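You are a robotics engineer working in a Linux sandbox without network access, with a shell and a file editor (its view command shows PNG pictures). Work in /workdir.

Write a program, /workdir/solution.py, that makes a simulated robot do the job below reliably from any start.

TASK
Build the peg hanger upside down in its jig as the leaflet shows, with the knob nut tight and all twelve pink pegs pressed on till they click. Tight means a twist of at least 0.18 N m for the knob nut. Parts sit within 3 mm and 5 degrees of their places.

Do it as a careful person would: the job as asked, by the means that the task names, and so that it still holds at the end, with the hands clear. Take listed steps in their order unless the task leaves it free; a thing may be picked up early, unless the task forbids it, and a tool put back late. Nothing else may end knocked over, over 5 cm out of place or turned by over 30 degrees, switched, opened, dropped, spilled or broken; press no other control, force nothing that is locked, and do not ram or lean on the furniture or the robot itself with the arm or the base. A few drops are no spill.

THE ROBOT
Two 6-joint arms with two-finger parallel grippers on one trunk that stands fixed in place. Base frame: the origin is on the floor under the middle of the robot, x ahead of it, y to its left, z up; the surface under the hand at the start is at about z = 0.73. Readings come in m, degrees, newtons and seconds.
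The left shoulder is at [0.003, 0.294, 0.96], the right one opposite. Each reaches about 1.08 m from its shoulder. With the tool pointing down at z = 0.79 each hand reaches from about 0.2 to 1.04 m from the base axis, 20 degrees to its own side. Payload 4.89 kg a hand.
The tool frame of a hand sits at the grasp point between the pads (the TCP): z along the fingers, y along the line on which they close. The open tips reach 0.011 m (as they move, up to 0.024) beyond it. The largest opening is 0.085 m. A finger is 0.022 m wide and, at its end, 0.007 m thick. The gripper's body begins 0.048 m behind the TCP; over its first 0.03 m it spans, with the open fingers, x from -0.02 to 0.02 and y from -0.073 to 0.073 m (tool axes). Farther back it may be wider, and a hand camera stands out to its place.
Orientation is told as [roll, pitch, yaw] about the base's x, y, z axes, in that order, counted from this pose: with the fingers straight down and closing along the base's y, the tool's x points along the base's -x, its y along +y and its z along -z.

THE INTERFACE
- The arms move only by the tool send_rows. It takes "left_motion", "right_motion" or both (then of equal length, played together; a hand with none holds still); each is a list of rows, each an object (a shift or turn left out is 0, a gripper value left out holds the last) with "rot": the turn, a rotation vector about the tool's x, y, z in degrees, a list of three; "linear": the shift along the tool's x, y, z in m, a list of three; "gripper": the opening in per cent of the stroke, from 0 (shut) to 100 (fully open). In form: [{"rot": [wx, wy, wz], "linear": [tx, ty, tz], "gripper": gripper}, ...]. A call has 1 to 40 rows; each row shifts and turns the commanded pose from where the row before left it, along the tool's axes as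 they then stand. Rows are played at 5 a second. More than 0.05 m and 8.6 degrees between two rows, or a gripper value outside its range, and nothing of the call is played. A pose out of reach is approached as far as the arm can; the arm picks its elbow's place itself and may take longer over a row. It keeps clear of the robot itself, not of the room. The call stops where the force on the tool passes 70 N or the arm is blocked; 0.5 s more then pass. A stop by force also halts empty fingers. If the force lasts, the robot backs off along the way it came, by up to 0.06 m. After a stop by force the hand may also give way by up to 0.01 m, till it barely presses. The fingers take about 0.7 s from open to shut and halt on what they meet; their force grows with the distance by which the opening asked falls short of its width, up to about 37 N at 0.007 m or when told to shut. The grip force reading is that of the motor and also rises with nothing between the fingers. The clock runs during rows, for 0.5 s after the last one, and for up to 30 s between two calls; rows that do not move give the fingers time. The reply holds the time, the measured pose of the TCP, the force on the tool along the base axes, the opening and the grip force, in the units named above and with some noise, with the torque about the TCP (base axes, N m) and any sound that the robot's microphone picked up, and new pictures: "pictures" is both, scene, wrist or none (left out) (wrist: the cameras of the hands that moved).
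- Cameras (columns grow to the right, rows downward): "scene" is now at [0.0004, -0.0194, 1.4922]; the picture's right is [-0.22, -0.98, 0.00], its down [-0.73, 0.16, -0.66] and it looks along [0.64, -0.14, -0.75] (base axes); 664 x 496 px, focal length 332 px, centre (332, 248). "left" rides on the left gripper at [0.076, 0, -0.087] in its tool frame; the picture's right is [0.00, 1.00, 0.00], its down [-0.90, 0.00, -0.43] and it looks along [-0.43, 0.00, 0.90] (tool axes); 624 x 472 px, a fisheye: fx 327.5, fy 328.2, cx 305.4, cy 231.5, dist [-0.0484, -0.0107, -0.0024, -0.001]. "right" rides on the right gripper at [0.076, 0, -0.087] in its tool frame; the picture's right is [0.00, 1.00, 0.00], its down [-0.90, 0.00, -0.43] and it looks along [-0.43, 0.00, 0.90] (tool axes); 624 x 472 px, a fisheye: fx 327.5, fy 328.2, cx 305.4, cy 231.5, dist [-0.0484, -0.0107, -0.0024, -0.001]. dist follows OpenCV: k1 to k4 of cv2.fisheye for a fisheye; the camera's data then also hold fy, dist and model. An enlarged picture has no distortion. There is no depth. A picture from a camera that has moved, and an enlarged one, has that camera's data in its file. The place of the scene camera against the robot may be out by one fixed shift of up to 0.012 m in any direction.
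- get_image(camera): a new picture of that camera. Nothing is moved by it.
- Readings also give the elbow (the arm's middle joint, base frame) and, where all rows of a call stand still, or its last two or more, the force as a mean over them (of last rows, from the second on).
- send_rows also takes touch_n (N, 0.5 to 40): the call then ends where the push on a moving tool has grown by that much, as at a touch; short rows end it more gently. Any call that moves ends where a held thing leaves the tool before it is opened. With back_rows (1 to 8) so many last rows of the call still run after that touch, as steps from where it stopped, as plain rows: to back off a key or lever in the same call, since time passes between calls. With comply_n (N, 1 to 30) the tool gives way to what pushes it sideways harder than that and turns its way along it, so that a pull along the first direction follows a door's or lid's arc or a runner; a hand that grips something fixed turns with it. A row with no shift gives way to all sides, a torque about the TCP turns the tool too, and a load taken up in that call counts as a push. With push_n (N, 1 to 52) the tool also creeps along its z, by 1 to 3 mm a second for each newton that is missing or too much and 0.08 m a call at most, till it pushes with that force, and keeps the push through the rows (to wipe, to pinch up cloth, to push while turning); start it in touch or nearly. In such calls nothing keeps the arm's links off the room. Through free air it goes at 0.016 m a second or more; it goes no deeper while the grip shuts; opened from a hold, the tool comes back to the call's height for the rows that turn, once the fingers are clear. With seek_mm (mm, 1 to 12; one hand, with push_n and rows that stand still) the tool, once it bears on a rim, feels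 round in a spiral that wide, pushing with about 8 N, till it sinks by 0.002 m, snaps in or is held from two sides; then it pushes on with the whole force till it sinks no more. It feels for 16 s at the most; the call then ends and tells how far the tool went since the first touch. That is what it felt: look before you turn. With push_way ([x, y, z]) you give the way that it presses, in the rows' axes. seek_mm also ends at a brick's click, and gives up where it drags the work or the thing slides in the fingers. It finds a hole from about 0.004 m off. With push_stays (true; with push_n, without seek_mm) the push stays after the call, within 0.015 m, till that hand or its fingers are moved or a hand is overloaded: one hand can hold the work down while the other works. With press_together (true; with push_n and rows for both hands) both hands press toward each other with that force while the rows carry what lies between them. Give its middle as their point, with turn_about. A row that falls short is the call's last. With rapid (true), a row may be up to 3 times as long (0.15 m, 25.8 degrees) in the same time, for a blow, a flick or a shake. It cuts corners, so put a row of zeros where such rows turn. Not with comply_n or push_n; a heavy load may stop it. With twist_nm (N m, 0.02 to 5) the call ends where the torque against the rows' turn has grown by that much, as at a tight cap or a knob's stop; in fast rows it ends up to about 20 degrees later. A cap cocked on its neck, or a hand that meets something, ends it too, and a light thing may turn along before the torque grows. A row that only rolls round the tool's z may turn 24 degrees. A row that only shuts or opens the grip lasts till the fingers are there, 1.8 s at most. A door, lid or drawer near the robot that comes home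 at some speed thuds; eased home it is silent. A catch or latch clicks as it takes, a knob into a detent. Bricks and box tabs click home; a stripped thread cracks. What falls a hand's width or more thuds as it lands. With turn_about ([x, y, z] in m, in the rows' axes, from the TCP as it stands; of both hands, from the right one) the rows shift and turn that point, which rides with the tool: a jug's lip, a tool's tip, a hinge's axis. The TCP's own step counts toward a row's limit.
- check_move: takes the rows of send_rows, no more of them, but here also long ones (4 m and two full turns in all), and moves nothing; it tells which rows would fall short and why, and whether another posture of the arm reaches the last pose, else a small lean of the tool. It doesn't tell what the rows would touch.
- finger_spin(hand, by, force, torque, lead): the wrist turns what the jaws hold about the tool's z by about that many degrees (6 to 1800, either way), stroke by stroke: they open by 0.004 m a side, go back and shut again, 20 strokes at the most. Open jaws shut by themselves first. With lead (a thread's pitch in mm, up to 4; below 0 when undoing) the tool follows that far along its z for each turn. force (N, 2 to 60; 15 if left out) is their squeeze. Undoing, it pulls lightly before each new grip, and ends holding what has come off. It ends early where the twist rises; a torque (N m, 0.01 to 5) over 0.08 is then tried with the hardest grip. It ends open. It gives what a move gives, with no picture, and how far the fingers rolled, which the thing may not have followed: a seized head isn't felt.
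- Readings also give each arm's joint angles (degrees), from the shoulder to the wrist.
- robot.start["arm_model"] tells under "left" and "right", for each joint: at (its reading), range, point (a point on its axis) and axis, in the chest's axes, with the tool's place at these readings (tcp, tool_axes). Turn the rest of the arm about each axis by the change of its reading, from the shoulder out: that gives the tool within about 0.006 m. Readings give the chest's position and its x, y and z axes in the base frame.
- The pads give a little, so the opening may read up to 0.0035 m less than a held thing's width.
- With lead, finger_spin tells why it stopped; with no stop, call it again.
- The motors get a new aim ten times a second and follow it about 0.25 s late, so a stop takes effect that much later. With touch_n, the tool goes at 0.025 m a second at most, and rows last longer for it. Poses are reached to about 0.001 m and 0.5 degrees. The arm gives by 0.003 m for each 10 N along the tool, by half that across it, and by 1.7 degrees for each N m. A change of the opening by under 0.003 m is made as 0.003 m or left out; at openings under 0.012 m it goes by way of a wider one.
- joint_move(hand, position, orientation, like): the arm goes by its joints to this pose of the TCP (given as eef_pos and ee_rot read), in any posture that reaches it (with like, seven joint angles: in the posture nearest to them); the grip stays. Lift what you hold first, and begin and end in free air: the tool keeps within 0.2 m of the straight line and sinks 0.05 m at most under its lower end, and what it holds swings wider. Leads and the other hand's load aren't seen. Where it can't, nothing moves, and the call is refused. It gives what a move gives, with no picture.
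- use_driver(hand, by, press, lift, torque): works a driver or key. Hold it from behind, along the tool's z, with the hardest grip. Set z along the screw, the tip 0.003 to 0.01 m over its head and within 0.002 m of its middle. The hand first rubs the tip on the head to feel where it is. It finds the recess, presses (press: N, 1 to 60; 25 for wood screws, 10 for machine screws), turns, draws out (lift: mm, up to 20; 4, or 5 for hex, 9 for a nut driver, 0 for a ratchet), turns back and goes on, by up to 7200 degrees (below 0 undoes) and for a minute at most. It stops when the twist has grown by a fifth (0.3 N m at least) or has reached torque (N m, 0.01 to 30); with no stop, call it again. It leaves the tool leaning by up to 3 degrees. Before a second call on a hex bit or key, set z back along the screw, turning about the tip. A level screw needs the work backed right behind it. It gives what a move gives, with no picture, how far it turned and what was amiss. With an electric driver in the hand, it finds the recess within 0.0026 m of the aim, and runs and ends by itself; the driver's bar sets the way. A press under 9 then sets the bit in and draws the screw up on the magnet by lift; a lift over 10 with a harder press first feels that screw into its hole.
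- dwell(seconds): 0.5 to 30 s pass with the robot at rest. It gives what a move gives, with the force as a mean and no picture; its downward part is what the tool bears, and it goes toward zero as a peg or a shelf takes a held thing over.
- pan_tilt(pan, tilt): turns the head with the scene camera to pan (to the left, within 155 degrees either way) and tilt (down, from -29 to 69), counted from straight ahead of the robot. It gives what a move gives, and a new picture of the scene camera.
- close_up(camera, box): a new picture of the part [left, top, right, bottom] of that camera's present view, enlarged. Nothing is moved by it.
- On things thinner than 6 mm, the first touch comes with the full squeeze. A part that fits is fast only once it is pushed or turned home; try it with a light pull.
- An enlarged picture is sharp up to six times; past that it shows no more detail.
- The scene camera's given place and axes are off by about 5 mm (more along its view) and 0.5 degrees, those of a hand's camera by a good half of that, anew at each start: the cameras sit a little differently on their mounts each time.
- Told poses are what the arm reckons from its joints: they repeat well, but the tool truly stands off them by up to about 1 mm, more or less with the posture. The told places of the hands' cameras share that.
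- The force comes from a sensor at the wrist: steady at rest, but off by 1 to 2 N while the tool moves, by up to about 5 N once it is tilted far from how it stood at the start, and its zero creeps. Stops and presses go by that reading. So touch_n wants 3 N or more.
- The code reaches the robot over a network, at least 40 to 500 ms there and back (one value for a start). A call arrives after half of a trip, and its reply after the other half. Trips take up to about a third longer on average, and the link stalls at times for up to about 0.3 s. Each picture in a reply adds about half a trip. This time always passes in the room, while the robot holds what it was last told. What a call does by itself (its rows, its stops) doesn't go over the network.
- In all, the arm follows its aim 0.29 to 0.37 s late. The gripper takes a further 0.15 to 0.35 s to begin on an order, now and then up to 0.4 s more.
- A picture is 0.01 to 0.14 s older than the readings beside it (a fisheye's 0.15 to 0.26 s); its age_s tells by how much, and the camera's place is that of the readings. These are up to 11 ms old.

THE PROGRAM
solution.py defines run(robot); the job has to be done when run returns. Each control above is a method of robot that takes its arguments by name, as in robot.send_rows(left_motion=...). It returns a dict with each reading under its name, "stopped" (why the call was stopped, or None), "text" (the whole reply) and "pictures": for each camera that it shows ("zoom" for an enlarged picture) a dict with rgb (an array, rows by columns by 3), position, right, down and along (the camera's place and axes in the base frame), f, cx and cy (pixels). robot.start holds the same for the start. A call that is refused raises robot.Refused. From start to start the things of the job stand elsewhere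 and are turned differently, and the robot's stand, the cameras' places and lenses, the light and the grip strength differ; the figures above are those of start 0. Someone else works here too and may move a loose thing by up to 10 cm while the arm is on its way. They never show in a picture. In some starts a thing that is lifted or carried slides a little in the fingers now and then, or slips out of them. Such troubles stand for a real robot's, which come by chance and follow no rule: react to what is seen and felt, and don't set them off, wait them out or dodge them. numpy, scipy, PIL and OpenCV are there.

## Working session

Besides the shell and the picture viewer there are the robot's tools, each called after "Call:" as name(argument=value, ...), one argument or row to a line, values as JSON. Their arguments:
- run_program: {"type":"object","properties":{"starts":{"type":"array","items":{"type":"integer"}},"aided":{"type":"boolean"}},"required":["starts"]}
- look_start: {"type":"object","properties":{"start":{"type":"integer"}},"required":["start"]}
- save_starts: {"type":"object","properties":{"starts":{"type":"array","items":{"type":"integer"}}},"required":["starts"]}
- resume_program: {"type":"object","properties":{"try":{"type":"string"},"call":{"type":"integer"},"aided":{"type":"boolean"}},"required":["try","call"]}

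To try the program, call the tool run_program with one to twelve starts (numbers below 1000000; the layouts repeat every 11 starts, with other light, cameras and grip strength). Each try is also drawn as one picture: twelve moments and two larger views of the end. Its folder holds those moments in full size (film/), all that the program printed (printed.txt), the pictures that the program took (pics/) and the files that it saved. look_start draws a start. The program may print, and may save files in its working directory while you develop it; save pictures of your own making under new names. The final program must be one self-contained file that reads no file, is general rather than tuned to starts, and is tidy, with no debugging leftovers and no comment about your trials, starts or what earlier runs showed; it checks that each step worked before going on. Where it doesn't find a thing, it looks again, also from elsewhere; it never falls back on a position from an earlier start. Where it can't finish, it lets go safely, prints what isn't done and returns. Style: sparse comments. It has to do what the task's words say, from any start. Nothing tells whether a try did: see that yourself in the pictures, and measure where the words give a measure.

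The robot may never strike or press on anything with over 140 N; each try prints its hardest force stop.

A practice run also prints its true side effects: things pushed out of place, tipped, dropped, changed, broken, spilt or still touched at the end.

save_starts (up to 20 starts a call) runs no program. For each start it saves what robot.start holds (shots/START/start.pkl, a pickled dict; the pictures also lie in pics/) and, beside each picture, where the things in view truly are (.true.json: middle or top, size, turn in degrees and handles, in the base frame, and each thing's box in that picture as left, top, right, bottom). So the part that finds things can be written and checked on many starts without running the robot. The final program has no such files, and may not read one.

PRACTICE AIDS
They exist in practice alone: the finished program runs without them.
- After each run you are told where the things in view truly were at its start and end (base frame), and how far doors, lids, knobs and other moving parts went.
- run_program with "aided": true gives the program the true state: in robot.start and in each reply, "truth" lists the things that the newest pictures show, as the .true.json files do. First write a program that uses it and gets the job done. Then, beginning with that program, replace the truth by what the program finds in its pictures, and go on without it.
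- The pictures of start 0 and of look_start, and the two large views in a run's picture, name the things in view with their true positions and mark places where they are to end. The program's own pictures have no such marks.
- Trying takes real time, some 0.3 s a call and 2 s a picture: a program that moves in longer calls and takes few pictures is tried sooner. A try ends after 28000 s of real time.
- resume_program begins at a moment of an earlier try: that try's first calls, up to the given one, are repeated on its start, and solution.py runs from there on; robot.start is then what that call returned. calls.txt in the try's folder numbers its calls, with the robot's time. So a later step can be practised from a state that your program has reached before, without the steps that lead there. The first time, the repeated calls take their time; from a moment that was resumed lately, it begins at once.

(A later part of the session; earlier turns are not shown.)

```bash
cd /workdir && cat src/c_vision.py src/d_hand.py
```

```text
# Seeing

TINTS = {'blue': (-1, 0, 1), 'pink': (1, -2, 1), 'white': (0, 0, 1)}


class View:
    """A picture, the pose of its camera (x right, y down, z along) and the gripper that shows in it."""

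    def __init__(self, picture, pose=None, blockers=()):
        self.rgb, self.blockers = picture['rgb'], list(blockers)
        self.size = np.array(self.rgb.shape[1::-1])
        self.focal = np.array([picture['f'], picture.get('fy', picture['f'])])
        self.centre = np.array([picture['cx'], picture['cy']]) - 0.5
        self.dist = picture.get('dist')
        if pose is None:
            pose = shift(picture['position'])
            axes = np.array([picture['right'], picture['down'], picture['along']]).T
            pose[:3, :3] = Rotation.from_matrix(axes).as_matrix()
        self.pose, self.eye = pose, pose[:3, 3]

    @cached_property
    def levels(self):
        return np.log(cv2.GaussianBlur(self.rgb.astype(np.float32), (0, 0), 0.8) + 12)

    def bend(self, theta):
        return np.polyval([*self.dist[::-1], 1.0], theta ** 2)

    def project(self, points):
        c = (points - self.eye) @ self.pose[:3, :3]
        if self.dist is None:
            scale = 1 / np.maximum(c[..., 2], 1e-3)
        else:
            r = np.maximum(norm(c[..., :2]), 1e-9)
            theta = np.minimum(np.arctan2(r, c[..., 2]), 1.4)
            scale = theta * self.bend(theta) / r
        return c[..., :2] * scale[..., None] * self.focal + self.centre

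    def on_level(self, pixels, z):
        xy = (pixels - self.centre) / self.focal
        if self.dist is not None:
            theta = r = np.maximum(norm(xy), 1e-9)
            for _ in range(10):
                theta = np.minimum(r / self.bend(theta), 1.4)
            xy = xy * (np.tan(theta) / r)[..., None]
        rays = np.c_[xy, np.ones(len(xy))] @ self.pose[:3, :3].T
        return self.eye + rays * (z - self.eye[2]) / np.minimum(rays[:, 2:], -1e-3)

    def sample(self, grid):
        """Logarithmic colours at a two-dimensional array of points."""
        return cv2.remap(self.levels, self.project(grid).astype(np.float32), None, cv2.INTER_LINEAR,
                         borderMode=cv2.BORDER_REPLICATE)

    def frames(self, points):
        pixels = self.project(points)
        return (((pixels > 2) & (pixels < self.size - 3)).all(-1)
                & (angle_between(points - self.eye, self.pose[:3, 2]) < 57))

    def shows(self, points, things=()):
        return self.frames(points) & ~hidden(points, self.eye, [*self.blockers, *things])


def edges_in(view, shape, pose, things):
    points, normals, outline = shape.seen_edges(apply(inv(pose), view.eye))
    points, normals = apply(pose, points), normals @ pose[:3, :3].T
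    keep = view.shows(points, things)
    return points[keep], normals[keep], outline[keep]


def edge_offsets(view, points, normals, reach, tint=None):
    """How far along each normal the picture has an edge (with a tint: where that ends), and how clear it is."""
    if not len(points):
        return np.zeros(0), np.zeros(0)
    pixel = norm(points.mean(0) - view.eye) / view.focal[0]
    reach = max(reach, 1.5 * pixel)
    steps, blur = np.linspace(-1.5, 1.5, 61), max(reach / 8, 0.5 * pixel)
    slope = ndimage.gaussian_filter1d(view.sample(points[:, None] + normals[:, None] * steps[:, None] * reach),
                                      blur / reach * 20, axis=1, order=1, mode='nearest')
    response = norm(slope) if tint is None else np.maximum(-slope @ tint, 0)
    response *= 2.5 * np.hypot(blur, 1.2 * pixel) / reach * 20
    peaks = response * (response == ndimage.maximum_filter1d(response, 3, axis=1))
    best = np.clip((np.sqrt(peaks) * np.maximum(1 - 0.6 * steps ** 2, 0)).argmax(1), 1, 59)
    before, peak, after = (response[np.arange(len(best)), best + k] for k in (-1, 0, 1))
    fraction = np.clip((after - before) / (2 * (2 * peak - before - after) + 1e-9), -0.5, 0.5)
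    return (steps[best] + fraction / 20) * reach, np.clip((peak - 0.06) / 0.3, 0, 1) * (best > 1)


def fit(shape, pose, views, slack, reach, things=(), frame=np.eye(4)):
    """Moves a shape onto its edges in the views; slack is its play in mm and degrees on the frame's axes."""
    basis = np.kron(np.eye(2), frame[:3, :3]) * np.r_[np.multiply(slack[:3], MM), np.radians(slack[3:])]
    total = np.zeros(6)
    stages = [(r * MM, TINTS[shape.colour]) for r in (20, 14, 10, 7, 7, 5, 4, 3, 2) if r * MM <= reach]
    for span, tint in stages + [(r * MM, None) for r in (1.5, 1.2, 0.8, 0.6)]:
        rows, offsets, weights = [], [], []
        centre = apply(pose, shape.centre)
        for view in views:
            points, normals, outline = edges_in(view, shape, pose, things)
            if tint:
                points, normals = points[outline], normals[outline]
            offset, weight = edge_offsets(view, points, normals, span, tint)
            rows.append(np.c_[normals, np.cross(points - centre, normals)] @ basis)
            offsets.append(offset)
            weights.append(weight)
        rows, offsets, weights = np.vstack(rows), np.concatenate(offsets), np.concatenate(weights)
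        step = np.zeros(6)
        for scale in span * np.array([1, 0.5, 0.3, 0.3]):
            trust = 0.2 * weights / (scale ** 2 + (offsets - rows @ step) ** 2)
            step = np.linalg.solve((rows.T * trust) @ rows + np.eye(6), (rows.T * trust) @ offsets - total)
        total, move = total + step, basis @ step
        pose = shift(centre + move[:3]) @ turn(np.degrees(move[3:])) @ shift(-centre) @ pose
    return pose


def agreement(shape, pose, views, things=()):
    """From 0 to 1: how well the views show the shape at that pose."""
    sharp, coloured = [0.0] * 4, [0.0] * 2
    for view in views:
        points, normals, outline = edges_in(view, shape, pose, things)
        if outline.any():
            tolerance = 0.35 * MM + 0.7 * norm(points.mean(0) - view.eye) / view.focal[0]
            offsets, weights = edge_offsets(view, points, normals, 1.5 * tolerance)
            sharp.extend(np.sqrt(weights) * np.exp(-0.5 * (offsets / tolerance) ** 2))
            across = np.array([[-1], [1]]) * (1.5 * MM + tolerance)
            tints = view.sample(points[outline, None] + normals[outline, None] * across) @ TINTS[shape.colour]
            coloured.extend(np.clip((tints[:, 0] - tints[:, 1]) / 0.3, -1, 1))
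    return float(np.sqrt(np.mean(sharp) * max(np.mean(coloured), 0)))


def best_fit(shape, guesses, views, slack, reach, things=(), frame=np.eye(4)):
    poses = [fit(shape, guess, views, slack, reach, things, frame) for guess in guesses]
    return max(((agreement(shape, pose, views, things), pose) for pose in poses), key=lambda pair: pair[0])


def grid(xs, ys, z):
    return np.stack([*np.meshgrid(xs, ys, indexing='ij'), np.full((len(xs), len(ys)), z)], -1)


def peaks(score, size, least):
    found = np.argwhere((score == ndimage.maximum_filter(score, size)) & (score > least))
    return sorted(map(tuple, found), key=lambda cell: -score[cell])


def jig_places(view, level):
    """Places of a pale hub in a round wooden board, the likeliest first."""
    cell = 3 * MM
    points = grid(np.arange(0.1, 1.1, cell), np.arange(-0.8, 0.8, cell), level)
    levels = view.sample(points)
    radius = norm(grid(np.arange(-60, 61), np.arange(-60, 61), 0)) * cell

    def band(image, inner, outer):
        ring = (radius >= inner) & (radius < outer)
        return cv2.filter2D(image, -1, ring / ring.sum())

    pale, warm = levels[..., 2], levels[..., 0] - levels[..., 2]
    board = band(pale, 0.06, 0.14)
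    mottle = np.sqrt(np.abs(band(pale ** 2, 0.06, 0.14) - board ** 2))
    score = np.minimum(band(pale, 0, 0.04) - board, 4 * (band(warm, 0.06, 0.15) - band(warm, 0.16, 0.18))) - mottle
    whole = ndimage.minimum_filter(view.frames(points), 61, mode='constant')
    return [points[at] for at in peaks(score * whole, 41, 0.1)[:3]]


def bench_end(view, bench):
    """How far to the right of the jig the bench top ends; infinite where no end is in view."""
    ys = np.arange(0.38, 0.75, 2 * MM)
    points = apply(bench, grid(np.arange(-0.15, 0.25, 5 * MM), -ys, 0))
    slope = ndimage.gaussian_filter1d(view.sample(points), 3, axis=1, order=1) * view.frames(points)[..., None]
    step = 7.5 * norm(np.median(slope, 0))
    return ys[step.argmax()] if step.max() > 0.2 else np.inf


def solve_mount(mount, hub, sightings):
    """The camera's mount and the hub's pose from pairs of a tool pose and the hub in the camera's frame."""
    def unpack(x):
        return mount @ shift(x[:3] * MM) @ turn(x[3:6]), hub @ upright((x[6] * MM, x[7] * MM, 0), x[8])

    def errors(x):
        camera, place = unpack(x)
        return np.ravel([(unit(apply(inv(tool @ camera) @ place, HUB.corners)) - unit(apply(seen, HUB.corners)))
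                         * norm(seen[:3, 3]) / MM for tool, seen in sightings])

    result = least_squares(errors, np.zeros(9), loss='soft_l1', f_scale=0.3)
    return *unpack(result.x), np.sqrt(np.mean(result.fun ** 2)) * MM


def colour_mask(view, colour):
    tint = view.levels @ np.float32(TINTS[colour])
    if colour == 'white':
        return tint > np.median(tint[:len(tint) * 2 // 3]) + 0.55
    return tint > {'blue': 0.15, 'pink': 0.4}[colour]


def silhouettes(view, things):
    mask = np.zeros(view.rgb.shape[:2], np.uint8)
    for thing in things:
        for solid in thing.shape.solids:
            corners = apply(thing.pose, solid.corners)
            if view.frames(corners).any():
                cv2.fillConvexPoly(mask, cv2.convexHull(view.project(corners).round().astype(np.int32)), 1)
    return cv2.dilate(mask, np.ones((5, 5), np.uint8)) > 0


def blobs(view, colour, known):
    """The pixels of each patch of that colour which the known things do not account for."""
    labels, _ = ndimage.label(colour_mask(view, colour))
    labels[silhouettes(view, known)] = 0
    sizes = np.bincount(labels.ravel())
    return [np.argwhere(labels == k)[:, ::-1] for k in np.flatnonzero(sizes > 60) if k]


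def standing_pegs(views, feet, things):
    """Those of a grid of foot points over which a peg's height is pink in every view."""
    score, count = np.ones(feet.shape[:2]), 0
    for view in views:
        pink = np.mean([view.sample(feet + z * MM * Z) @ TINTS['pink'] > 0.3 for z in range(14, 63, 8)], 0)
        shown = view.shows(feet.reshape(-1, 3) + 0.02 * Z, things).reshape(pink.shape)
        score, count = np.where(shown, np.minimum(score, pink), score), count + shown
    score = ndimage.gaussian_filter(score ** 3 * (count > 1), 2)
    return [feet[at] for at in peaks(score, 11, 0.25)]


def laid(kind, rest, place, yaw):
    """The pose of a part that lies on one of its sides, its length along the yaw, its middle over the place."""
    pose = rest @ shift(-kind.centre)
    corners = apply(pose, kind.corners)
    length, width, _ = np.ptp(corners, axis=0)
    return upright(place, yaw + 90 * (width > length)) @ raised(pose, -corners[:, 2].min())


def ways_to_lie(kind, place, yaw):
    yaws = {0: [0], 60: [0, 30, 90, 120, 180, 270]}.get(kind.period, [0, 180])
    return [laid(kind, rest, place, yaw + extra) for rest in [np.eye(4), *kind.rests] for extra in yaws]


# Moving

CAMERA_MOUNT = shift(0.076, 0, -0.087) @ turn(Y, -25.5) @ turn(Z, 90)
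WRIST_OFFSET, WRIST_LINK, TOOL_LENGTH, JOINT_ROOM = 0.134, 0.1, 0.242, 0.072


class Hand:
    def __init__(self, robot, name):
        self.robot, self.name, self.reply = robot, name, robot.start
        self.side = 1 if name == 'left' else -1
        self.base = np.add(robot.start['chest position'], robot.start['arm_model'][name]['point'][0])
        self.lens = robot.start['pictures'][name]
        self.mount, self.offset = CAMERA_MOUNT, np.zeros(3)
        self.load, self.load_width = None, 0.0
        self.settle()

    def settle(self):
        self.aim, self.landings = self.pose, 1

    def read(self, key):
        return np.array(self.reply[f'{self.name}_{key}'])

    @property
    def width(self):
        return float(self.read('width'))

    @property
    def pose(self):
        T = shift(self.read('eef_pos') + self.offset)
        T[:3, :3] = Rotation.from_euler('xyz', self.read('ee_rot'), degrees=True).as_matrix()
        return T @ DOWN

    @property
    def body(self):
        return Thing(gripper(self.width), self.pose)

    def posture(self, T):
        """The arm's pan, the wrist's roll, the places of the wrist's joints, and whether the arm can do that."""
        z = T[:3, 2]
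        wrist = T[:3, 3] - TOOL_LENGTH * z - self.base
        pan = np.arctan2(wrist[1], wrist[0]) + self.side * np.arcsin(min(1, WRIST_OFFSET / norm(wrist[:2])))
        across = np.array([-np.sin(pan), np.cos(pan), 0])
        link = unit(np.cross(z, across))
        middle = wrist - WRIST_LINK * link
        end = middle + self.side * WRIST_OFFSET * across
        roll = np.degrees(np.arctan2(link @ T[:3, 1], -link @ T[:3, 0]))
        able = 0.17 < norm(end) < 0.8 and end[0] > 0.1 and abs(roll) < 170 and abs(z @ across) < 0.88
        return np.degrees(pan), roll, self.base + [wrist, middle, end], able

    def path(self, start, target, step=0.04):
        (lean0, yaw0), (lean1, yaw1) = lean_and_yaw(start), lean_and_yaw(target)
        (pan0, roll0, *_), (pan1, roll1, *_) = self.posture(start), self.posture(target)
        within_range = (pan1 - pan0) - (roll1 - roll0)
        yaw = within_range + wrap(yaw1 - yaw0 - within_range)
        way = target[:3, 3] - start[:3, 3]
        count = max(1, int(np.ceil(max(norm(way) / step, (abs(yaw) + norm(lean1 - lean0)) / 8.3))))
        return [tool_pose(start[:3, 3] + s * way, yaw0 + s * yaw, lean0 + s * (lean1 - lean0))
                for s in np.arange(1, count + 1) / count]

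    def send(self, rows, **options):
        self.reply = self.robot.send_rows(**{self.name + '_motion': rows}, **options)
        halted = bool(self.reply['stopped']) or 'out of reach' in self.reply['text']
        if halted or 'push_n' in options:
            self.settle()
        if self.load and ('left the tool' in self.reply['text'] or self.width < 0.5 * self.load_width):
            kind, self.load = self.load.shape, None
            raise Setback(f'the {kind.name} slipped out of the fingers')
        return not halted

    def follow(self, poses, opening=None, **options):
        """True at the last pose, False at a touch or press that was asked for."""
        while poses:
            batch, poses = poses[:40], poses[40:]
            steps = [inv(a) @ b for a, b in zip([self.aim] + batch, batch)]
            rows = [{'linear': step[:3, 3].tolist(), 'rot': rotvec(step).tolist()} for step in steps]
            if opening is not None:
                rows[0]['gripper'] = 100 * opening / 0.085
            self.aim = batch[-1]
            if not self.send(rows, **options):
                if not options:
                    raise Setback(f'the {self.name} hand did not get through')
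                return False
        if not options and norm(self.read('contact_force')) < 4:
            # After a stop the commanded pose is known only roughly; the landings scatter about it.
            error = inv(self.aim) @ self.pose
            self.aim = self.aim @ shift(error[:3, 3] / self.landings) @ turn(rotvec(error) / self.landings)
            self.landings = min(self.landings + 1, 6)
        return True

    def move(self, *targets, step=0.04, rest=0, **options):
        poses = [self.aim]
        for target in targets:
            poses += self.path(poses[-1], target, step)
        return self.follow(poses[1:] + poses[-1:] * rest, **options)

    def press(self, force, rows, **options):
        self.follow([self.aim] * rows, push_n=force, push_way=(-Z @ self.aim[:3, :3]).tolist(), **options)

    def heard_snap(self):
        return any(word in str(self.reply.get('heard')) for word in ('snap', 'click'))

    def grip(self, opening):
        self.load = None
        self.send([{'gripper': 100 * min(opening / 0.085, 1)}])

    def look(self):
        picture = self.robot.get_image(camera=self.name)['pictures'][self.name]
        return View(picture, self.pose @ self.mount, [self.body])

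    def zoom(self, points, margin=8 * MM):
        return close_up(self.robot, self.name, View(self.lens, self.pose @ self.mount, [self.body]), points, margin)


def close_up(robot, camera, wide, points, margin):
    pixels = wide.project(points[:, None] + margin * np.vstack([np.eye(3), -np.eye(3)])).reshape(-1, 2)
    low = np.clip(pixels.min(0), 0, wide.size - 21)
    high = np.clip(pixels.max(0), low + 20, wide.size - 1)
    picture = robot.close_up(camera=camera, box=[int(v) for v in (*low, *high)])['pictures']['zoom']
    return View(picture, wide.pose, wide.blockers)
```

```bash
cd /workdir && cat src/e_bench.py
```

```text
# The bench: what stands where, and how the hands get about on it

FLAT, FREE = (15, 15, 0.6, 0.3, 0.3, 20), (20, 20, 10, 10, 10, 25)
SURE = 0.55


class Seat(Thing):
    """A part's place on the hanger. Once it is filled, its pose is that of the part as seen."""

    def __init__(self, kind, base, offset):
        super().__init__(kind, base.pose @ offset)
        self.base, self.offset, self.filled = base, offset, False

    @property
    def target(self):
        return self.base.pose @ self.offset


class Bench:
    def __init__(self, robot):
        self.robot = robot
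        self.left, self.right = self.hands = [Hand(robot, 'left'), Hand(robot, 'right')]
        self.fixed, self.rack, self.loose, self.seats, self.spots = [], [], [], [], []
        self.hub = self.frame = self.busy = None
        self.end = np.inf

    def things(self, but=None):
        parts = self.loose + [seat for seat in self.seats if seat.filled]
        return self.fixed + self.rack + [part for part in parts if part is not but]

    def lay_out(self, hub):
        self.hub = Thing(HUB, hub)
        self.frame = upright(hub[:3, 3] - JIG_HEIGHT * Z, wrap(bearing(hub[:, 0]) - 30, 60))
        self.fixed = [Thing(DISC, hub), Thing(FITTINGS, hub),
                      *(Thing(GUIDES, hub @ turn(Z, angle)) for angle in range(0, 360, 60)),
                      *(Thing(shape, self.frame) for shape in (LEGS, TOP, KEEP_OUT)),
                      Thing(WALL, self.frame @ shift(0, -min(self.end, 0.75), 0))]

    def screens(self, but=None):
        return [thing for thing in self.things(but) if thing.shape not in (TOP, KEEP_OUT, WALL, FITTINGS)
                and thing not in self.rack]

    def from_hub(self, place):
        return (place - self.hub.pose[:3, 3]) * (1, 1, 0)

    def hands_for(self, place):
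        return self.hands if self.from_hub(place)[1] > 0 else self.hands[::-1]

    def reaches(self, hand, pose):
        *_, joints, able = hand.posture(pose)
        return able and not collides(joints, self.fixed[-3:], JOINT_ROOM)

    def clear(self, hand, poses, points, things, margin):
        return all(self.reaches(hand, pose) and not collides(apply(pose, points), things, margin) for pose in poses)

    def travel(self, hand, goal, opening=None):
        """Goes up, across at the lowest height that is clear, and down to the goal."""
        if self.busy not in (hand, None):
            self.park(self.busy)
        self.busy = hand
        points = np.vstack([gripper(hand.width).skin, hand.load.skin if hand.load else gripper(opening or 0).skin])
        start, things = hand.aim, self.things()
        over_jig = [tool_pose(self.hub.centre, yaw) for yaw in (0, 90, -90)]
        for margin, detour in product((10 * MM, 2 * MM), [[]] + [[pose] for pose in over_jig]):
            for height in max(start[2, 3], goal[2, 3]) + np.arange(0, 0.26, 0.012):
                corners = [raised(pose, height - pose[2, 3]) for pose in (start, *detour, goal)]
                legs = [pose for a, b in zip(corners, corners[1:]) for pose in hand.path(a, b, 0.015)]
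                if self.clear(hand, legs[::-4] + legs, points, things, margin):
                    return hand.move(*corners, goal, opening=opening, rest=2)
        raise Setback(f'the {hand.name} hand has no clear way')

    def park(self, hand):
        self.busy = hand
        self.travel(hand, tool_pose((0.42, 0.4 * hand.side, self.frame[2, 3] + 0.4)))
        self.busy = None

    def aim_camera(self, hand, eye, target, yaw=None):
        """Brings the hand's camera to the eye, or as near as it can, with the target in view."""
        wanted = lean_and_yaw(hand.aim)[1] if yaw is None else yaw
        options = []
        for pull, extra in product((0, 0.04, 0.08, 0.14), range(-180, 180, 30)):
            place = eye - pull * unit(self.from_hub(eye)) + pull * Z / 2
            lean = swing((tool_pose(place, wanted + extra) @ turn(Y, -10))[:3, 2], target - place)
            lean = unit(lean) * max(norm(lean) - 8, 0)
            pose = tool_pose(place, wanted + extra, lean) @ shift(-hand.mount[:3, 3])
            options.append((norm(lean) + 0.3 * abs(extra) + 600 * pull, pose))
        for _, pose in sorted(options, key=lambda option: option[0]):
            if self.clear(hand, [pose], gripper(hand.width).skin, self.things(), 20 * MM):
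                return self.travel(hand, pose)
        return False

    def find_jig(self):
        reply, level = self.robot.start, 0.73 + JIG_HEIGHT
        for pan, head_tilt in ((None, None), (0, 55), (-35, 50), (35, 50), (0, 35)):
            if pan is not None:
                reply = self.robot.pan_tilt(pan=pan, tilt=head_tilt)
            wide = View(reply['pictures']['scene'])
            for place in jig_places(wide, level):
                view = close_up(self.robot, 'scene', wide, place[None], 0.12)
                guesses = [upright(place, yaw) for yaw in (0, 15, 30, 45)]
                score, hub = best_fit(HUB, guesses, [view], FLAT, 14 * MM)
                if score > SURE:
                    self.lay_out(hub)
                    self.end = min(bench_end(wide, self.frame), bench_end(View(self.right.lens), self.frame))
                    self.lay_out(hub)
                    return wide
        raise Stuck('the jig was not found')

    def sight_hub(self, hand, hub, yaws=(0,), margin=15 * MM):
        view = hand.zoom(apply(hub, HUB.corners), margin)
        guesses = [hub @ turn(Z, yaw) for yaw in yaws]
        score, seen = best_fit(HUB, guesses, [view], (25, 25, 12, 1, 1, 20), margin)
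        if score < SURE:
            raise Setback('the hub was not recognised')
        return seen

    def calibrate(self, hand):
        """Finds the hub by sight and touch, and with it how the camera sits on the hand."""
        place = self.hub.pose[:3, 3]
        self.travel(hand, tool_pose(place + 0.2 * Z), opening=0)
        seen = self.sight_hub(hand, self.hub.pose, (0, 20, -20), 40 * MM)
        sightings = [(hand.pose, inv(hand.pose @ hand.mount) @ seen)]
        hub = upright(seen[:3, 3], bearing(seen[:, 0]))
        board = tool_pose(apply(hub, 0.095 * heading(-30)))
        hand.move(raised(board, tip_reach(0) + 0.03))
        if hand.move(board, step=0.003, touch_n=5):
            raise Setback('the jig was not felt')
        hub[2, 3] = hand.pose[2, 3] - tip_reach(0)
        hand.move(raised(hand.aim, 0.06), opening=0.085)
        for offset, yaw in (((0.03, 0.06, 0.09), 0), ((0.03, -0.06, 0.09), 0),
                            (0.08 * Z, 115 * hand.side), (0.08 * Z, -115 * hand.side)):
            hand.move(tool_pose(hub[:3, 3] + offset, yaw), rest=2)
            sightings.append((hand.pose, inv(hand.pose @ hand.mount) @ self.sight_hub(hand, hub)))
        mount, hub, error = solve_mount(hand.mount, hub, sightings)
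        if error > 0.6 * MM:
            raise Setback('the views of the hub disagree')
        hand.mount = mount
        return hub

    def level_of(self, view, pixels):
        """Where a patch of pixels lies: on the jig if it covers that, else on the bench."""
        points = view.on_level(pixels, self.hub.pose[2, 3] + 0.008)
        if norm(self.from_hub(points.mean(0))) > JIG_RADIUS:
            points = view.on_level(pixels, self.frame[2, 3] + 0.008)
        return points

    def within_reach(self, place):
        x, y, z = apply(inv(self.frame), place)
        return abs(x) < 0.36 and -self.end < y < WORK_REACH and 0 < z < JIG_HEIGHT + 0.06

    def missing(self, kind):
        wanted = sum(seat.shape is kind and not seat.filled for seat in self.seats)
        return wanted - sum(part.shape is kind for part in self.loose)

    def admit(self, kind, pose):
        part = Thing(kind, pose)
        parts = [thing for thing in self.things() if isinstance(thing.shape, Kind)]
        core = (part.skin + 2 * part.centre) / 3
        if self.missing(kind) > 0 and self.within_reach(part.centre) and not collides(core, parts, 0):
            self.loose.append(part)

    def find_standing(self, views, spot):
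        span = np.arange(-0.22, 0.22, 2 * MM)
        for foot in standing_pegs(views, grid(span, span, 0) + (*spot[:2], self.frame[2, 3]), self.fixed[:1]):
            guesses = [upright(foot + 6 * MM * Z, yaw) for yaw in (90, 45, 0, -45)]
            score, pose = best_fit(PEG, guesses, views, (5, 5, 6, 0.3, 0.3, 20), 5 * MM, self.screens())
            if score > 0.7 * SURE:
                self.admit(PEG, pose)

    def find_lying(self, views, kind):
        found, tried = [], []
        for view in views:
            known = [thing for thing in self.things() + [self.hub] if thing.shape.colour == kind.colour]
            for pixels in blobs(view, kind.colour, known):
                points = self.level_of(view, pixels)
                place = points.mean(0) - 0.008 * Z
                spread, axes = np.linalg.eigh(np.cov(points[:, :2].T))
                if (self.within_reach(points.mean(0)) and 0.22 < np.sqrt(spread[1]) / kind.radius < 0.8
                        and all(norm(place - other) > 5 * MM for other in tried)):
                    tried.append(place)
                    guesses = ways_to_lie(kind, place, bearing(axes[:, 1]))
                    found.append(self.likeliest(kind, guesses, views, 14 * MM))
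        for score, pose in sorted(found, key=lambda pair: -pair[0]):
            if score > SURE:
                self.admit(kind, pose)

    def likeliest(self, kind, guesses, views, reach, but=None):
        """The best of the guesses; one that stands upright has the benefit of the doubt."""
        screens = self.screens(but)
        score, pose = best_fit(kind, guesses, views, FREE, reach, screens)
        standing = [guess for guess in guesses if tilt(guess) < 1]
        level = best_fit(kind, standing, views, FLAT, reach, screens) if standing else (0, pose)
        return level if level[0] > score - 0.03 else (score, pose)

    def survey(self, spot, height=0.33, phase=0):
        """Looks at a stretch of the bench from three sides and brings the list of loose parts up to date."""
        hand, outward, views = self.hands_for(spot)[0], bearing(self.from_hub(spot)), []
        for angle in (-110, 0, 110):
            eye = spot + 0.1 * heading(outward + phase + angle) + height * Z
            if self.aim_camera(hand, eye, spot, -90 * hand.side):
                views.append(hand.look())
        for part in list(self.loose):
            screens = self.screens(part)
            clear = [view for view in views if view.shows(part.skin, screens).mean() > 0.5]
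            if clear and max(agreement(part.shape, part.pose, [view], screens) for view in clear) < 0.6 * SURE:
                self.loose.remove(part)
        if self.missing(PEG) > 0:
            self.find_standing(views, spot)
        for kind in (ARM, COVER, NUT, PEG):
            if views and self.missing(kind) > 0:
                self.find_lying(views, kind)

    def search(self, kind):
        """Looks all round the jig, from above and then from low down, till a part of that kind turns up."""
        for (height, distance), angle in product(((0.33, 0.25), (0.18, 0.2)), (90, -90, -140, 140, 45, -45, 180)):
            self.survey(apply(self.frame, distance * heading(angle) * (0.7, 1, 0)), height, 40)
            if any(part.shape is kind for part in self.loose):
                return
        raise Stuck(f'no {kind.name} was found')

    def take_stock(self):
        """Notes the rack under the standing pegs, and the other parts' places as room to put things down."""
        top = self.frame[2, 3]
        feet = np.array([part.pose[:3, 3] for part in self.loose if part.shape is PEG and tilt(part.pose) < 5
                         and part.pose[2, 3] > top + 5 * MM])
        if len(feet) > 2:
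            feet[:, 2] = np.median(feet[:, 2])
            board = [foot / MM + corner for foot in apply(inv(self.frame), feet)
                     for corner in product((-20, 20), (-20, 20), (-20, 0))]
            self.rack = [Thing(Shape(Solid(board)), self.frame), *(Thing(STUD, shift(foot)) for foot in feet)]
        self.spots = [np.array([*part.centre[:2], top]) for part in self.loose if part.shape is not PEG]
```

```bash
cd /workdir && cat src/f_job.py; cat dev/lib.py dev/log.py
```

```text
# The job

LEANS = (0, 10, -10, 20, -20, 30, -30, 38, -38, 46, -46, 54, -54, 62, -62)
NUT_TWIST, THREAD_PITCH, NUT_TRAVEL = 0.34, 1.25, 7.5 * MM


class Grasp:
    def __init__(self, hand, part, pose, width, cost):
        self.hand, self.part, self.pose, self.width, self.cost = hand, part, pose, width, cost
        self.held = inv(pose) @ part.pose
        self.opening = self.exit = self.seat = self.target = None


def lean_of(pose):
    return 180 - tilt(pose)


def turned_ways(kind, pose):
    return [pose @ turn(Z, yaw) for yaw in range(0, 360, kind.period if kind.period > 60 else 30)]


class Job(Bench):
    def grasps(self, hand, part):
        kind = part.shape
        floor = apply(part.pose, kind.corners)[:, 2].min() + kind.ledge
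        for (point, way, width, cost), side in product(kind.holds, (0, 180)):
            closing = part.pose[:3, :3] @ heading(way + side)
            if abs(closing[2]) > 0.6:
                continue
            level = tool_pose(apply(part.pose, point), bearing(closing) - 90, swing(closing * (1, 1, 0), closing))
            pads = np.vstack([solid.corners for solid in gripper(width).solids[:2]])
            for lean in LEANS:
                pose = level @ turn(Y, lean) @ shift(0, 0, kind.depth - tip_reach(width))
                pose = raised(pose, max(0, floor - apply(pose, pads)[:, 2].min()))
                _, roll, _, able = hand.posture(pose)
                if able:
                    hole_unseen = kind is ARM and side
                    yield Grasp(hand, part, pose, width, cost + lean_of(pose) + 8 * bool(hole_unseen)
                                + 0.01 * abs(roll) + 40 * (hand is not self.hands_for(part.centre)[0]))

    def find_exit(self, grasp):
        """Finds an opening and a clear way in and out for the grasp: straight up, or first out to one side."""
        part, others = grasp.part, self.things(grasp.part)
        asides = [distance * unit(way * (1, 1, 0)) for distance in (0.025, 0.06, 0.1)
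                  for way in (self.from_hub(part.centre), -grasp.pose[:3, 2])]
        for gap in (9 * MM, 4 * MM):
            opening = grasp.width + 2 * gap
            fingers = gripper(opening).skin

            def free(start, end):
                poses = grasp.hand.path(start, end, 0.012)
                return (self.clear(grasp.hand, poses, fingers, others, 3 * MM)
                        and self.clear(grasp.hand, poses, fingers, [part], MM)
                        and self.clear(grasp.hand, poses, apply(grasp.held, part.shape.skin), others, 0))

            if not self.clear(grasp.hand, [raised(grasp.pose, 3 * MM)], fingers, others + [part], 3 * MM):
                continue
            for aside, rise in product([0 * Z] + asides, (0.022, 0.009)):
                corners = [grasp.pose, raised(grasp.pose, rise), shift(aside) @ raised(grasp.pose, rise)]
                corners.append(raised(corners[-1], 0.12))
                if all(free(a, b) for a, b in zip(corners, corners[1:])):
                    grasp.opening, grasp.exit = opening, corners[1:3]
                    return True
        return False

    def placing(self, hand, held, width, targets, most_lean, but=None):
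        """The cheapest of the targets (cost, pose, seat) that the hand can set the held part into."""
        options, roll = [], hand.posture(hand.aim)[1]
        for cost, pose, seat in targets:
            tool = pose @ inv(held)
            if lean_of(tool) <= most_lean:
                options.append((cost + lean_of(tool) + 0.03 * abs(hand.posture(tool)[1] - roll), tool, pose, seat))
        for _, tool, pose, seat in sorted(options, key=lambda option: option[0]):
            way = [raised(tool, height * MM) for height in (3, 20, 40, 70)]
            if self.clear(hand, way, gripper(width + 12 * MM).skin, self.things(but), 3 * MM):
                return pose, seat
        return None

    def seat_targets(self, seats, place):
        """Far seats come first, so that later parts are not carried across filled ones."""
        return [(-60 * norm(seat.target[:3, 3] - place), pose, seat)
                for seat in seats for pose in turned_ways(seat.shape, seat.target)]

    def spot_targets(self, kind, rests, place, but=None):
        """Ways to put the part down on a free stretch of the bench, where it is easier to take."""
        others = [thing for thing in self.things(but) if thing.shape is not TOP]
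        targets = []
        for spot, rest, yaw in product(self.spots, rests, range(0, 360, 30)):
            pose = laid(kind, rest, spot, yaw)
            points = apply(pose, kind.skin)
            if (norm(spot - place) > 0.04 and norm(self.from_hub(spot)) > JIG_RADIUS + 0.085
                    and not collides(points, others, 22 * MM)):
                targets.append((100 * norm(spot - place), pose, None))
        return targets

    def plan(self, parts, seats):
        """The best grasp that takes a part to a seat; failing that, one that puts it down in a better way."""
        kind = seats[0].shape
        grasps = [grasp for part in parts for hand in self.hands for grasp in self.grasps(hand, part)]
        grasps.sort(key=lambda grasp: grasp.cost + 30 * norm(self.from_hub(grasp.part.centre))
                    - 100 * (grasp.part.centre[2] > self.hub.centre[2]))
        exits = lru_cache(None)(self.find_exit)

        def to_seat(part):
            return self.seat_targets(seats, part.centre)

        def set_upright(part):
            return self.spot_targets(kind, [np.eye(4)], part.centre, part)

        def move_aside(part):
            rest = min(kind.rests, key=lambda rest: angle_between(rest[2, :3], part.pose[2, :3]))
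            return self.spot_targets(kind, [rest], part.centre, part)

        for targets, most_lean in ((to_seat, 50 if kind is PEG else 32), (set_upright, 64), (to_seat, 56),
                                   (move_aside, 64)):
            targets = lru_cache(None)(targets)
            for grasp in grasps:
                if self.reaches(grasp.hand, grasp.pose):
                    found = self.placing(grasp.hand, grasp.held, grasp.width, targets(grasp.part), most_lean, grasp.part)
                    if found and exits(grasp):
                        grasp.target, grasp.seat = found
                        return grasp
        raise Setback(f'no way was found to take the {kind.name}')

    def study(self, hand, part):
        """Looks closely, from several sides, at a part that may lie in any way."""
        kind, outward, views = part.shape, bearing(self.from_hub(part.centre)), []
        for angle in (-75, 0, 75):
            if self.aim_camera(hand, part.centre + 0.1 * heading(outward + angle) + 0.19 * Z, part.centre):
                views.append(hand.zoom(part.skin, 15 * MM))
        place = np.array([*part.centre[:2], part.skin[:, 2].min()])
        length = np.linalg.svd((part.skin - part.centre)[:, :2], full_matrices=False)[2][0]
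        score, part.pose = self.likeliest(kind, [part.pose] + ways_to_lie(kind, place, bearing(length)), views,
                                          10 * MM, part)
        return score

    def glance(self, hand, part):
        """Checks from where the hand is that the part is still there, and sharpens its pose."""
        kind, view, screens = part.shape, hand.zoom(part.skin), self.screens(part)
        if view.shows(part.skin, screens).mean() < 0.3:
            return SURE
        standing = tilt(part.pose) < 1
        guesses = [part.pose @ turn(Z, yaw) for yaw in {0, standing * kind.period / 2}]
        score, part.pose = best_fit(kind, guesses, [view], FLAT, 7 * MM, screens)
        return score

    def approach(self, seats):
        """Brings a hand over the next part, and returns the grasp once a fresh picture bears it out."""
        kind = seats[0].shape
        if not any(part.shape is kind for part in self.loose):
            self.search(kind)
        grasp = self.plan([part for part in self.loose if part.shape is kind], seats)
        part, self.last_place = grasp.part, grasp.part.centre
        score = SURE
        if tilt(part.pose) > 1 or norm(grasp.exit[0] - grasp.exit[1]).any():
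            score = self.study(grasp.hand, part)
            grasp = self.plan([part], seats)
        for _ in range(3):
            if score >= SURE:
                self.travel(grasp.hand, raised(grasp.exit[1], 0.04), grasp.opening)
                score = self.glance(grasp.hand, part)
            if score < SURE:
                self.loose.remove(part)
                raise Setback(f'the {kind.name} is not where it was')
            former, grasp = grasp, self.plan([part], seats)
            change = inv(former.exit[1]) @ grasp.exit[1]
            if grasp.hand is former.hand and norm(change[:3, 3]) < 0.01 and norm(rotvec(change)) < 20:
                return grasp
        self.travel(grasp.hand, raised(grasp.exit[1], 0.04), grasp.opening)
        return grasp

    def take(self, grasp):
        hand, kind = grasp.hand, grasp.part.shape
        hand.move(raised(grasp.exit[1], 0.03), opening=grasp.opening)
        hand.move(*grasp.exit[::-1], grasp.pose, step=0.01, touch_n=6)
        self.loose.remove(grasp.part)
        if norm((hand.pose - grasp.pose)[:3, 3]) < 4 * MM:
            hand.grip(0)
        if abs(hand.width - grasp.width) > 3 * MM:
            hand.grip(grasp.opening)
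            hand.move(*grasp.exit, step=0.01)
            raise Setback(f'the {kind.name} was not gripped')
        # The pads centre the part and square it up.
        held = inv(hand.pose) @ grasp.part.pose
        held = turn(swing(held[:3, :3] @ grasp.held[1, :3], Y)) @ held
        held[1, 3] = grasp.held[1, 3]
        hand.load, hand.load_width = Thing(kind, held), hand.width
        hand.move(*grasp.exit, step=0.012)

    def inspect_load(self, hand, view):
        """Measures how the part sits in the fingers now; it may have slid."""
        kind, expected = hand.load.shape, hand.pose @ hand.load.pose
        frame = turn(Z, bearing(hand.pose[:, 1]) - 90)
        guesses = [raised(expected, -drop * MM) for drop in (0, 2.5, 6)]
        score, pose = best_fit(kind, guesses, [view], (1.2, 0.4, 3, 0.3, 2, 0.5), 0, (), frame)
        if score < 0.7:
            guesses = [shift(frame[:3, 0] * along * MM - drop * MM * Z) @ hand.pose @ turn(Y, pitch) @ hand.load.pose
                       for along, drop, pitch in product((0, -6, 6), (0, 6, 14), (0, -12, 12))]
            wider = best_fit(kind, guesses, [view], (5, 0.5, 5, 0.5, 8, 10 if kind is NUT else 1), 5 * MM, (), frame)
            if wider[0] > score + 0.08:
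                score, pose = wider
        if score < 0.7 * SURE:
            raise Setback(f'the {kind.name} was not recognised in the fingers')
        hand.load.pose = inv(hand.pose) @ pose

    def line_up(self, hand, seat, target):
        """Holds the part just over its seat, and returns the tool's pose with the part seated."""
        kind, turned = seat.shape, inv(seat.target) @ target
        self.travel(hand, raised(target @ inv(hand.load.pose), kind.entry + 0.016))
        self.last_place = seat.centre
        near = seat.base.skin[norm(seat.base.skin - seat.centre) < 0.06]
        view = hand.zoom(np.vstack([apply(hand.pose, hand.load.skin), near]))
        self.inspect_load(hand, view)
        if kind is PEG:
            screens = self.screens(seat.base) + [Thing(kind, hand.pose @ hand.load.pose)]
            seat.base.pose = fit(ARM, seat.base.pose, [view], (0.6, 0.6, 0.1, 0.01, 0.01, 0.5), 0, screens)
        goal = seat.target @ turned @ inv(hand.load.pose)
        if not self.clear(hand, [raised(goal, 3 * MM)], gripper(hand.width).skin, self.things(), 0):
            raise Setback(f'the {kind.name} has slid too far in the fingers')
        return goal

    def insert(self, hand, seat, target):
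        kind, turned = seat.shape, inv(seat.target) @ target
        for attempt in range(3):
            goal = self.line_up(hand, seat, seat.target @ turned)

            def gap():
                return hand.pose[2, 3] - goal[2, 3]

            hand.move(raised(goal, kind.entry + 0.008), step=0.004)
            hand.move(raised(goal, -4 * MM), step=0.002, touch_n=5)
            if kind is PEG:
                if gap() < kind.entry + 6 * MM and self.snap_on(hand, 28 + 10 * attempt):
                    return
            else:
                if gap() > 3 * MM:
                    hand.press(8, 10, seek_mm=3)
                if gap() < max(3 * MM, 0.45 * kind.entry):
                    return
            hand.move(raised(hand.aim, kind.entry + 0.01), step=0.005)
        raise Setback(f'the {kind.name} did not go on')

    def snap_on(self, hand, force):
        hand.press(force, 12)
        if not hand.heard_snap():
            hand.press(48, 12, seek_mm=3)
        return hand.heard_snap()

    def release(self, hand):
        kind = hand.load.shape
        top = apply(hand.pose, hand.load.skin)[:, 2].max()
        hand.grip(hand.width + 12 * MM)
        hand.settle()
        hand.move(raised(hand.aim, max(top + 0.02 - hand.body.skin[:, 2].min(), 0.05)), step=0.02, rest=2)
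        return kind

    def seated(self, seat, views):
        """Whether the views show the part in its seat; notes its pose."""
        kind, screens = seat.shape, self.screens(seat)
        score, pose = best_fit(kind, [seat.target], views, (2, 2, 2, 1.5, 1.5, 40 if kind is NUT else 3),
                               4 * MM, screens)
        off = inv(seat.target) @ pose
        angle = norm(rotvec(off)) if kind.period > 60 else tilt(off)
        if score < 0.8 * SURE or norm(apply(off, kind.centre) - kind.centre) > 2.8 * MM or angle > 4.5:
            return False
        seat.pose = fit(kind, seat.target @ turn(Z, bearing(off[:, 0])), views, (1, 1, 0.1, 0.01, 0.01, 1), 0, screens)
        return True

    def verify(self, hand, seat):
        views = [hand.zoom(apply(seat.target, seat.shape.skin))]
        for angle in (60, -60):
            if self.seated(seat, views):
                return True
            eye = seat.centre + 0.1 * heading(bearing(self.from_hub(seat.centre)) + angle) + 0.19 * Z
            if self.aim_camera(hand, eye, seat.centre):
                views.append(hand.zoom(apply(seat.target, seat.shape.skin)))
        return self.seated(seat, views)

    def set_down(self, hand, target):
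        kind = hand.load.shape
        self.travel(hand, raised(target @ inv(hand.load.pose), 0.018))
        self.last_place = target[:3, 3]
        with suppress(Setback):
            self.inspect_load(hand, hand.zoom(apply(hand.pose, hand.load.skin)))
        goal = target @ inv(hand.load.pose)
        hand.move(raised(goal, 0.01), raised(goal, -0.015), step=0.003, touch_n=4)
        self.loose.append(Thing(kind, target))
        self.release(hand)

    def put_aside(self, hand):
        """Sets down whatever the hand holds, on a free stretch of the bench."""
        kind, place = hand.load.shape, hand.pose[:3, 3]
        targets = self.spot_targets(kind, [np.eye(4), *kind.rests], place)
        found = self.placing(hand, hand.load.pose, hand.width, targets, 64)
        if not found:
            raise Stuck(f'there is no room to put the {kind.name} down')
        self.set_down(hand, found[0])

    def fit_part(self, seats):
        grasp = self.approach(seats)
        hand, seat = grasp.hand, grasp.seat
        self.take(grasp)
        if seat is None:
            return self.set_down(hand, grasp.target)
        self.insert(hand, seat, grasp.target)
        seat.filled = True
        self.release(hand)
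        if not self.verify(hand, seat):
            seat.filled = False
            raise Setback(f'the {seat.shape.name} does not sit in its place')

    def recover(self, kind):
        hand = self.busy or self.right
        if hand.load:
            self.put_aside(hand)
        for place in (hand.pose[:3, 3], self.last_place):
            self.survey(np.array([*place[:2], self.frame[2, 3]]))
            if self.missing(kind) <= 0:
                return

    def fill(self, seats):
        troubled = False
        for _ in range(2 * len(seats) + 10):
            try:
                if troubled:
                    troubled = False
                    self.recover(seats[0].shape)
                self.fit_part([seat for seat in seats if not seat.filled])
            except Setback as setback:
                print(f'Trying again: {setback}.')
                troubled = True
            if all(seat.filled for seat in seats):
                return
        raise Stuck(f'too many tries with the {seats[0].shape.name} failed')

    def tighten(self, seat):
        hand = self.busy
        start = tool_pose(apply(seat.target, (3.5 * MM + tip_reach(0.033)) * Z))
        seat.offset = raised(seat.offset, -NUT_TRAVEL)
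        self.travel(hand, raised(start, 0.03), 0.05)
        turned = 0
        for _ in range(8):
            sunk = min(turned / 360 * THREAD_PITCH * MM, NUT_TRAVEL - MM)
            hand.move(raised(start, -sunk), step=0.01, opening=0.05)
            hand.reply = self.robot.finger_spin(hand=hand.name, by=1440, lead=THREAD_PITCH, torque=NUT_TWIST)
            hand.settle()
            turned += abs(float(hand.reply['fingers rolled']))
            if 'torque asked for' in hand.reply['text']:
                hand.move(raised(hand.aim, 0.05), rest=2)
                if self.verify(hand, seat):
                    return
        raise Stuck('the knob nut did not come tight')

    def prepare(self):
        self.find_jig()
        self.park(self.left)
        for hand in (self.right, self.left):
            hub = self.calibrate(hand)
            if hand is self.right:
                self.lay_out(hub)
                self.end = min(bench_end(View(hand.lens), self.frame), self.end + 0.02)
                self.lay_out(hub)
                arms = [Seat(ARM, self.hub, turn(Z, angle) @ shift(0.085, 0, 0)) for angle in range(0, 360, 60)]
                self.seats = [*arms, Seat(COVER, self.hub, shift(0, 0, 0.012)),
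                              Seat(NUT, self.hub, shift(0, 0, 0.029 + NUT_TRAVEL)),
                              *(Seat(PEG, arm, shift(x, 0, 0.012)) for x in (0.003, 0.053) for arm in arms)]
            else:
                hand.offset = (self.hub.pose - hub)[:3, 3]
                hand.aim = shift(hand.offset) @ hand.aim
            self.last_place = apply(self.frame, (0.02, 0.27 * hand.side, 0))
            self.survey(self.last_place)
        self.take_stock()

    def build(self):
        self.prepare()
        self.fill(self.seats[:6])
        self.fill(self.seats[6:7])
        self.fill(self.seats[7:8])
        self.tighten(self.seats[7])
        self.fill(self.seats[8:14])
        self.fill(self.seats[14:])
        self.park(self.busy)


def run(robot):
    job = Job(robot)
    try:
        job.build()
    except (Stuck, Setback) as trouble:
        print(f'Not finished: {trouble}.')
import glob,pickle,sys,time,json,os
from PIL import Image
for f in sorted(glob.glob('/workdir/src/[a-y]_*.py')): exec(compile(open(f).read(),f,'exec'))
np.set_printoptions(precision=2,suppress=True,linewidth=200)
M0={}
for h,t,w in(('right',[0.033,0.383,1.045],[-0.269,0.33,-0.119]),('left',[3.709,-1.661,1.397],[0.062,0.299,-0.496])):
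    M0[h]=shift(np.array([76,0,-87])*MM+np.array(t)*MM)@turn(w)@turn(Y,-25.5)@turn(Z,90)
def old(name,hand,opening):
    d=pickle.load(open('/workdir/runs/'+name+'.pkl','rb'));d['rgb']=np.array(Image.open('/workdir/runs/'+name+'.png'))
    tool=d['pose']@inv(M0[hand]);v=View(d,d['pose'],[Thing(gripper(opening),tool)]);v.tool=tool;return v
def draw(v,items,things=(),text='',img=None,k=1):
    img=cv2.resize(v.rgb,None,fx=k,fy=k,interpolation=cv2.INTER_CUBIC) if img is None else img
    for shape,pose in items:
        p,n,o=edges_in(v,shape,pose,things)
        for q,oo in zip((v.project(p)+.5)*k-.5,o): cv2.circle(img,tuple(int(round(c*16)) for c in q),14,(0,255,0) if oo else (255,255,0),-1,cv2.LINE_AA,4)
    if text: cv2.putText(img,text,(4,18),0,.6,(255,255,255),2)
    return img
def sheet(imgs,cols=3,scale=1.0,out='/workdir/v/m.png'):
    imgs=[cv2.resize(i,None,fx=scale,fy=scale,interpolation=cv2.INTER_AREA) for i in imgs]
    h=max(i.shape[0] for i in imgs);w=max(i.shape[1] for i in imgs)
    W=np.zeros((h*((len(imgs)+cols-1)//cols),w*cols,3),np.uint8)
    for k,i in enumerate(imgs): W[k//cols*h:k//cols*h+i.shape[0],k%cols*w:k%cols*w+i.shape[1]]=i
    Image.fromarray(W).save(out)
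def show(T): return '%s %s'%(T[:3,3]*1000,Rotation.from_matrix(T[:3,:3]).as_euler('xyz',degrees=True))
import pickle
from PIL import Image
np.set_printoptions(precision=4,suppress=True,linewidth=200)
STD=('time','left_eef','left_ee_rot','left_contact','left_torque','left_width','left_gripper','left_joint','left_elbow','right_eef','right_ee_rot','right_contact','right_torque','right_width','right_gripper','right_joint','right_elbow','chest','head pan','left joints allow','right joints allow','left_mean','right_mean','stops so far')
class Logged:
    def __init__(s,robot): s.r=robot; s.start=robot.start; s.Refused=robot.Refused; s.n=0; s.truth=robot.start.get('truth')
    def __getattr__(s,name):
        def f(**k):
            r=getattr(s.r,name)(**k); s.n+=1
            if r.get('truth') and r.get('pictures'): s.truth=r['truth']
            if 'left_eef_pos' in r:
                h=k.get('hand','left' if 'left_motion' in k else 'right')
                print('#%d'%s.n,h[0],len(k.get(h+'_motion',[])) or name,{a:(np.round(b,2).tolist() if a=='push_way' else b) for a,b in k.items() if 'motion' not in a} or '','t',r['time'],r[h+'_eef_pos'],r[h+'_ee_rot'],'F',r.get(h+'_mean force',r[h+'_contact_force']),'T',r[h+'_torque'],'w',r[h+'_width'],r[h+'_gripper_force'],'STOP' if r['stopped'] else '',[l for l in r['text'].split('\n') if not l.startswith(STD)] or '')
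            return r
        return f
def keep(v,name):
    Image.fromarray(v.rgb).save(name+'.png'); pickle.dump(dict(f=v.focal[0],fy=v.focal[1],cx=v.centre[0],cy=v.centre[1],dist=v.dist,pose=v.pose),open(name+'.pkl','wb')); return v
def tr(robot,name,near=None,r=0.08):
    for t in robot.truth or []:
        if name in t['name'] and (near is None or np.linalg.norm(np.array(t['centre'])[:2]-near[:2])<r): print('    TRUE',t['name'],t['centre'],t['yaw'],t['tilt'],t['foot_top_z'],{a:b for a,b in t.items() if a not in ('name','centre','yaw','tilt','size','box','foot_top_z')} or '')
def ball(p,r): return np.array(p)+r*np.vstack([np.eye(3),-np.eye(3)])
def hands0(robot):
    L,R=Hand(robot,'left'),Hand(robot,'right')
    for h,t,w in((R,[0.033,0.383,1.045],[-0.269,0.33,-0.119]),(L,[3.709,-1.661,1.397],[0.062,0.299,-0.496])):
        h.mount=shift(np.array([76,0,-87])*MM+np.array(t)*MM)@turn(w)@turn(Y,-25.5)@turn(Z,90)
    return L,R
```

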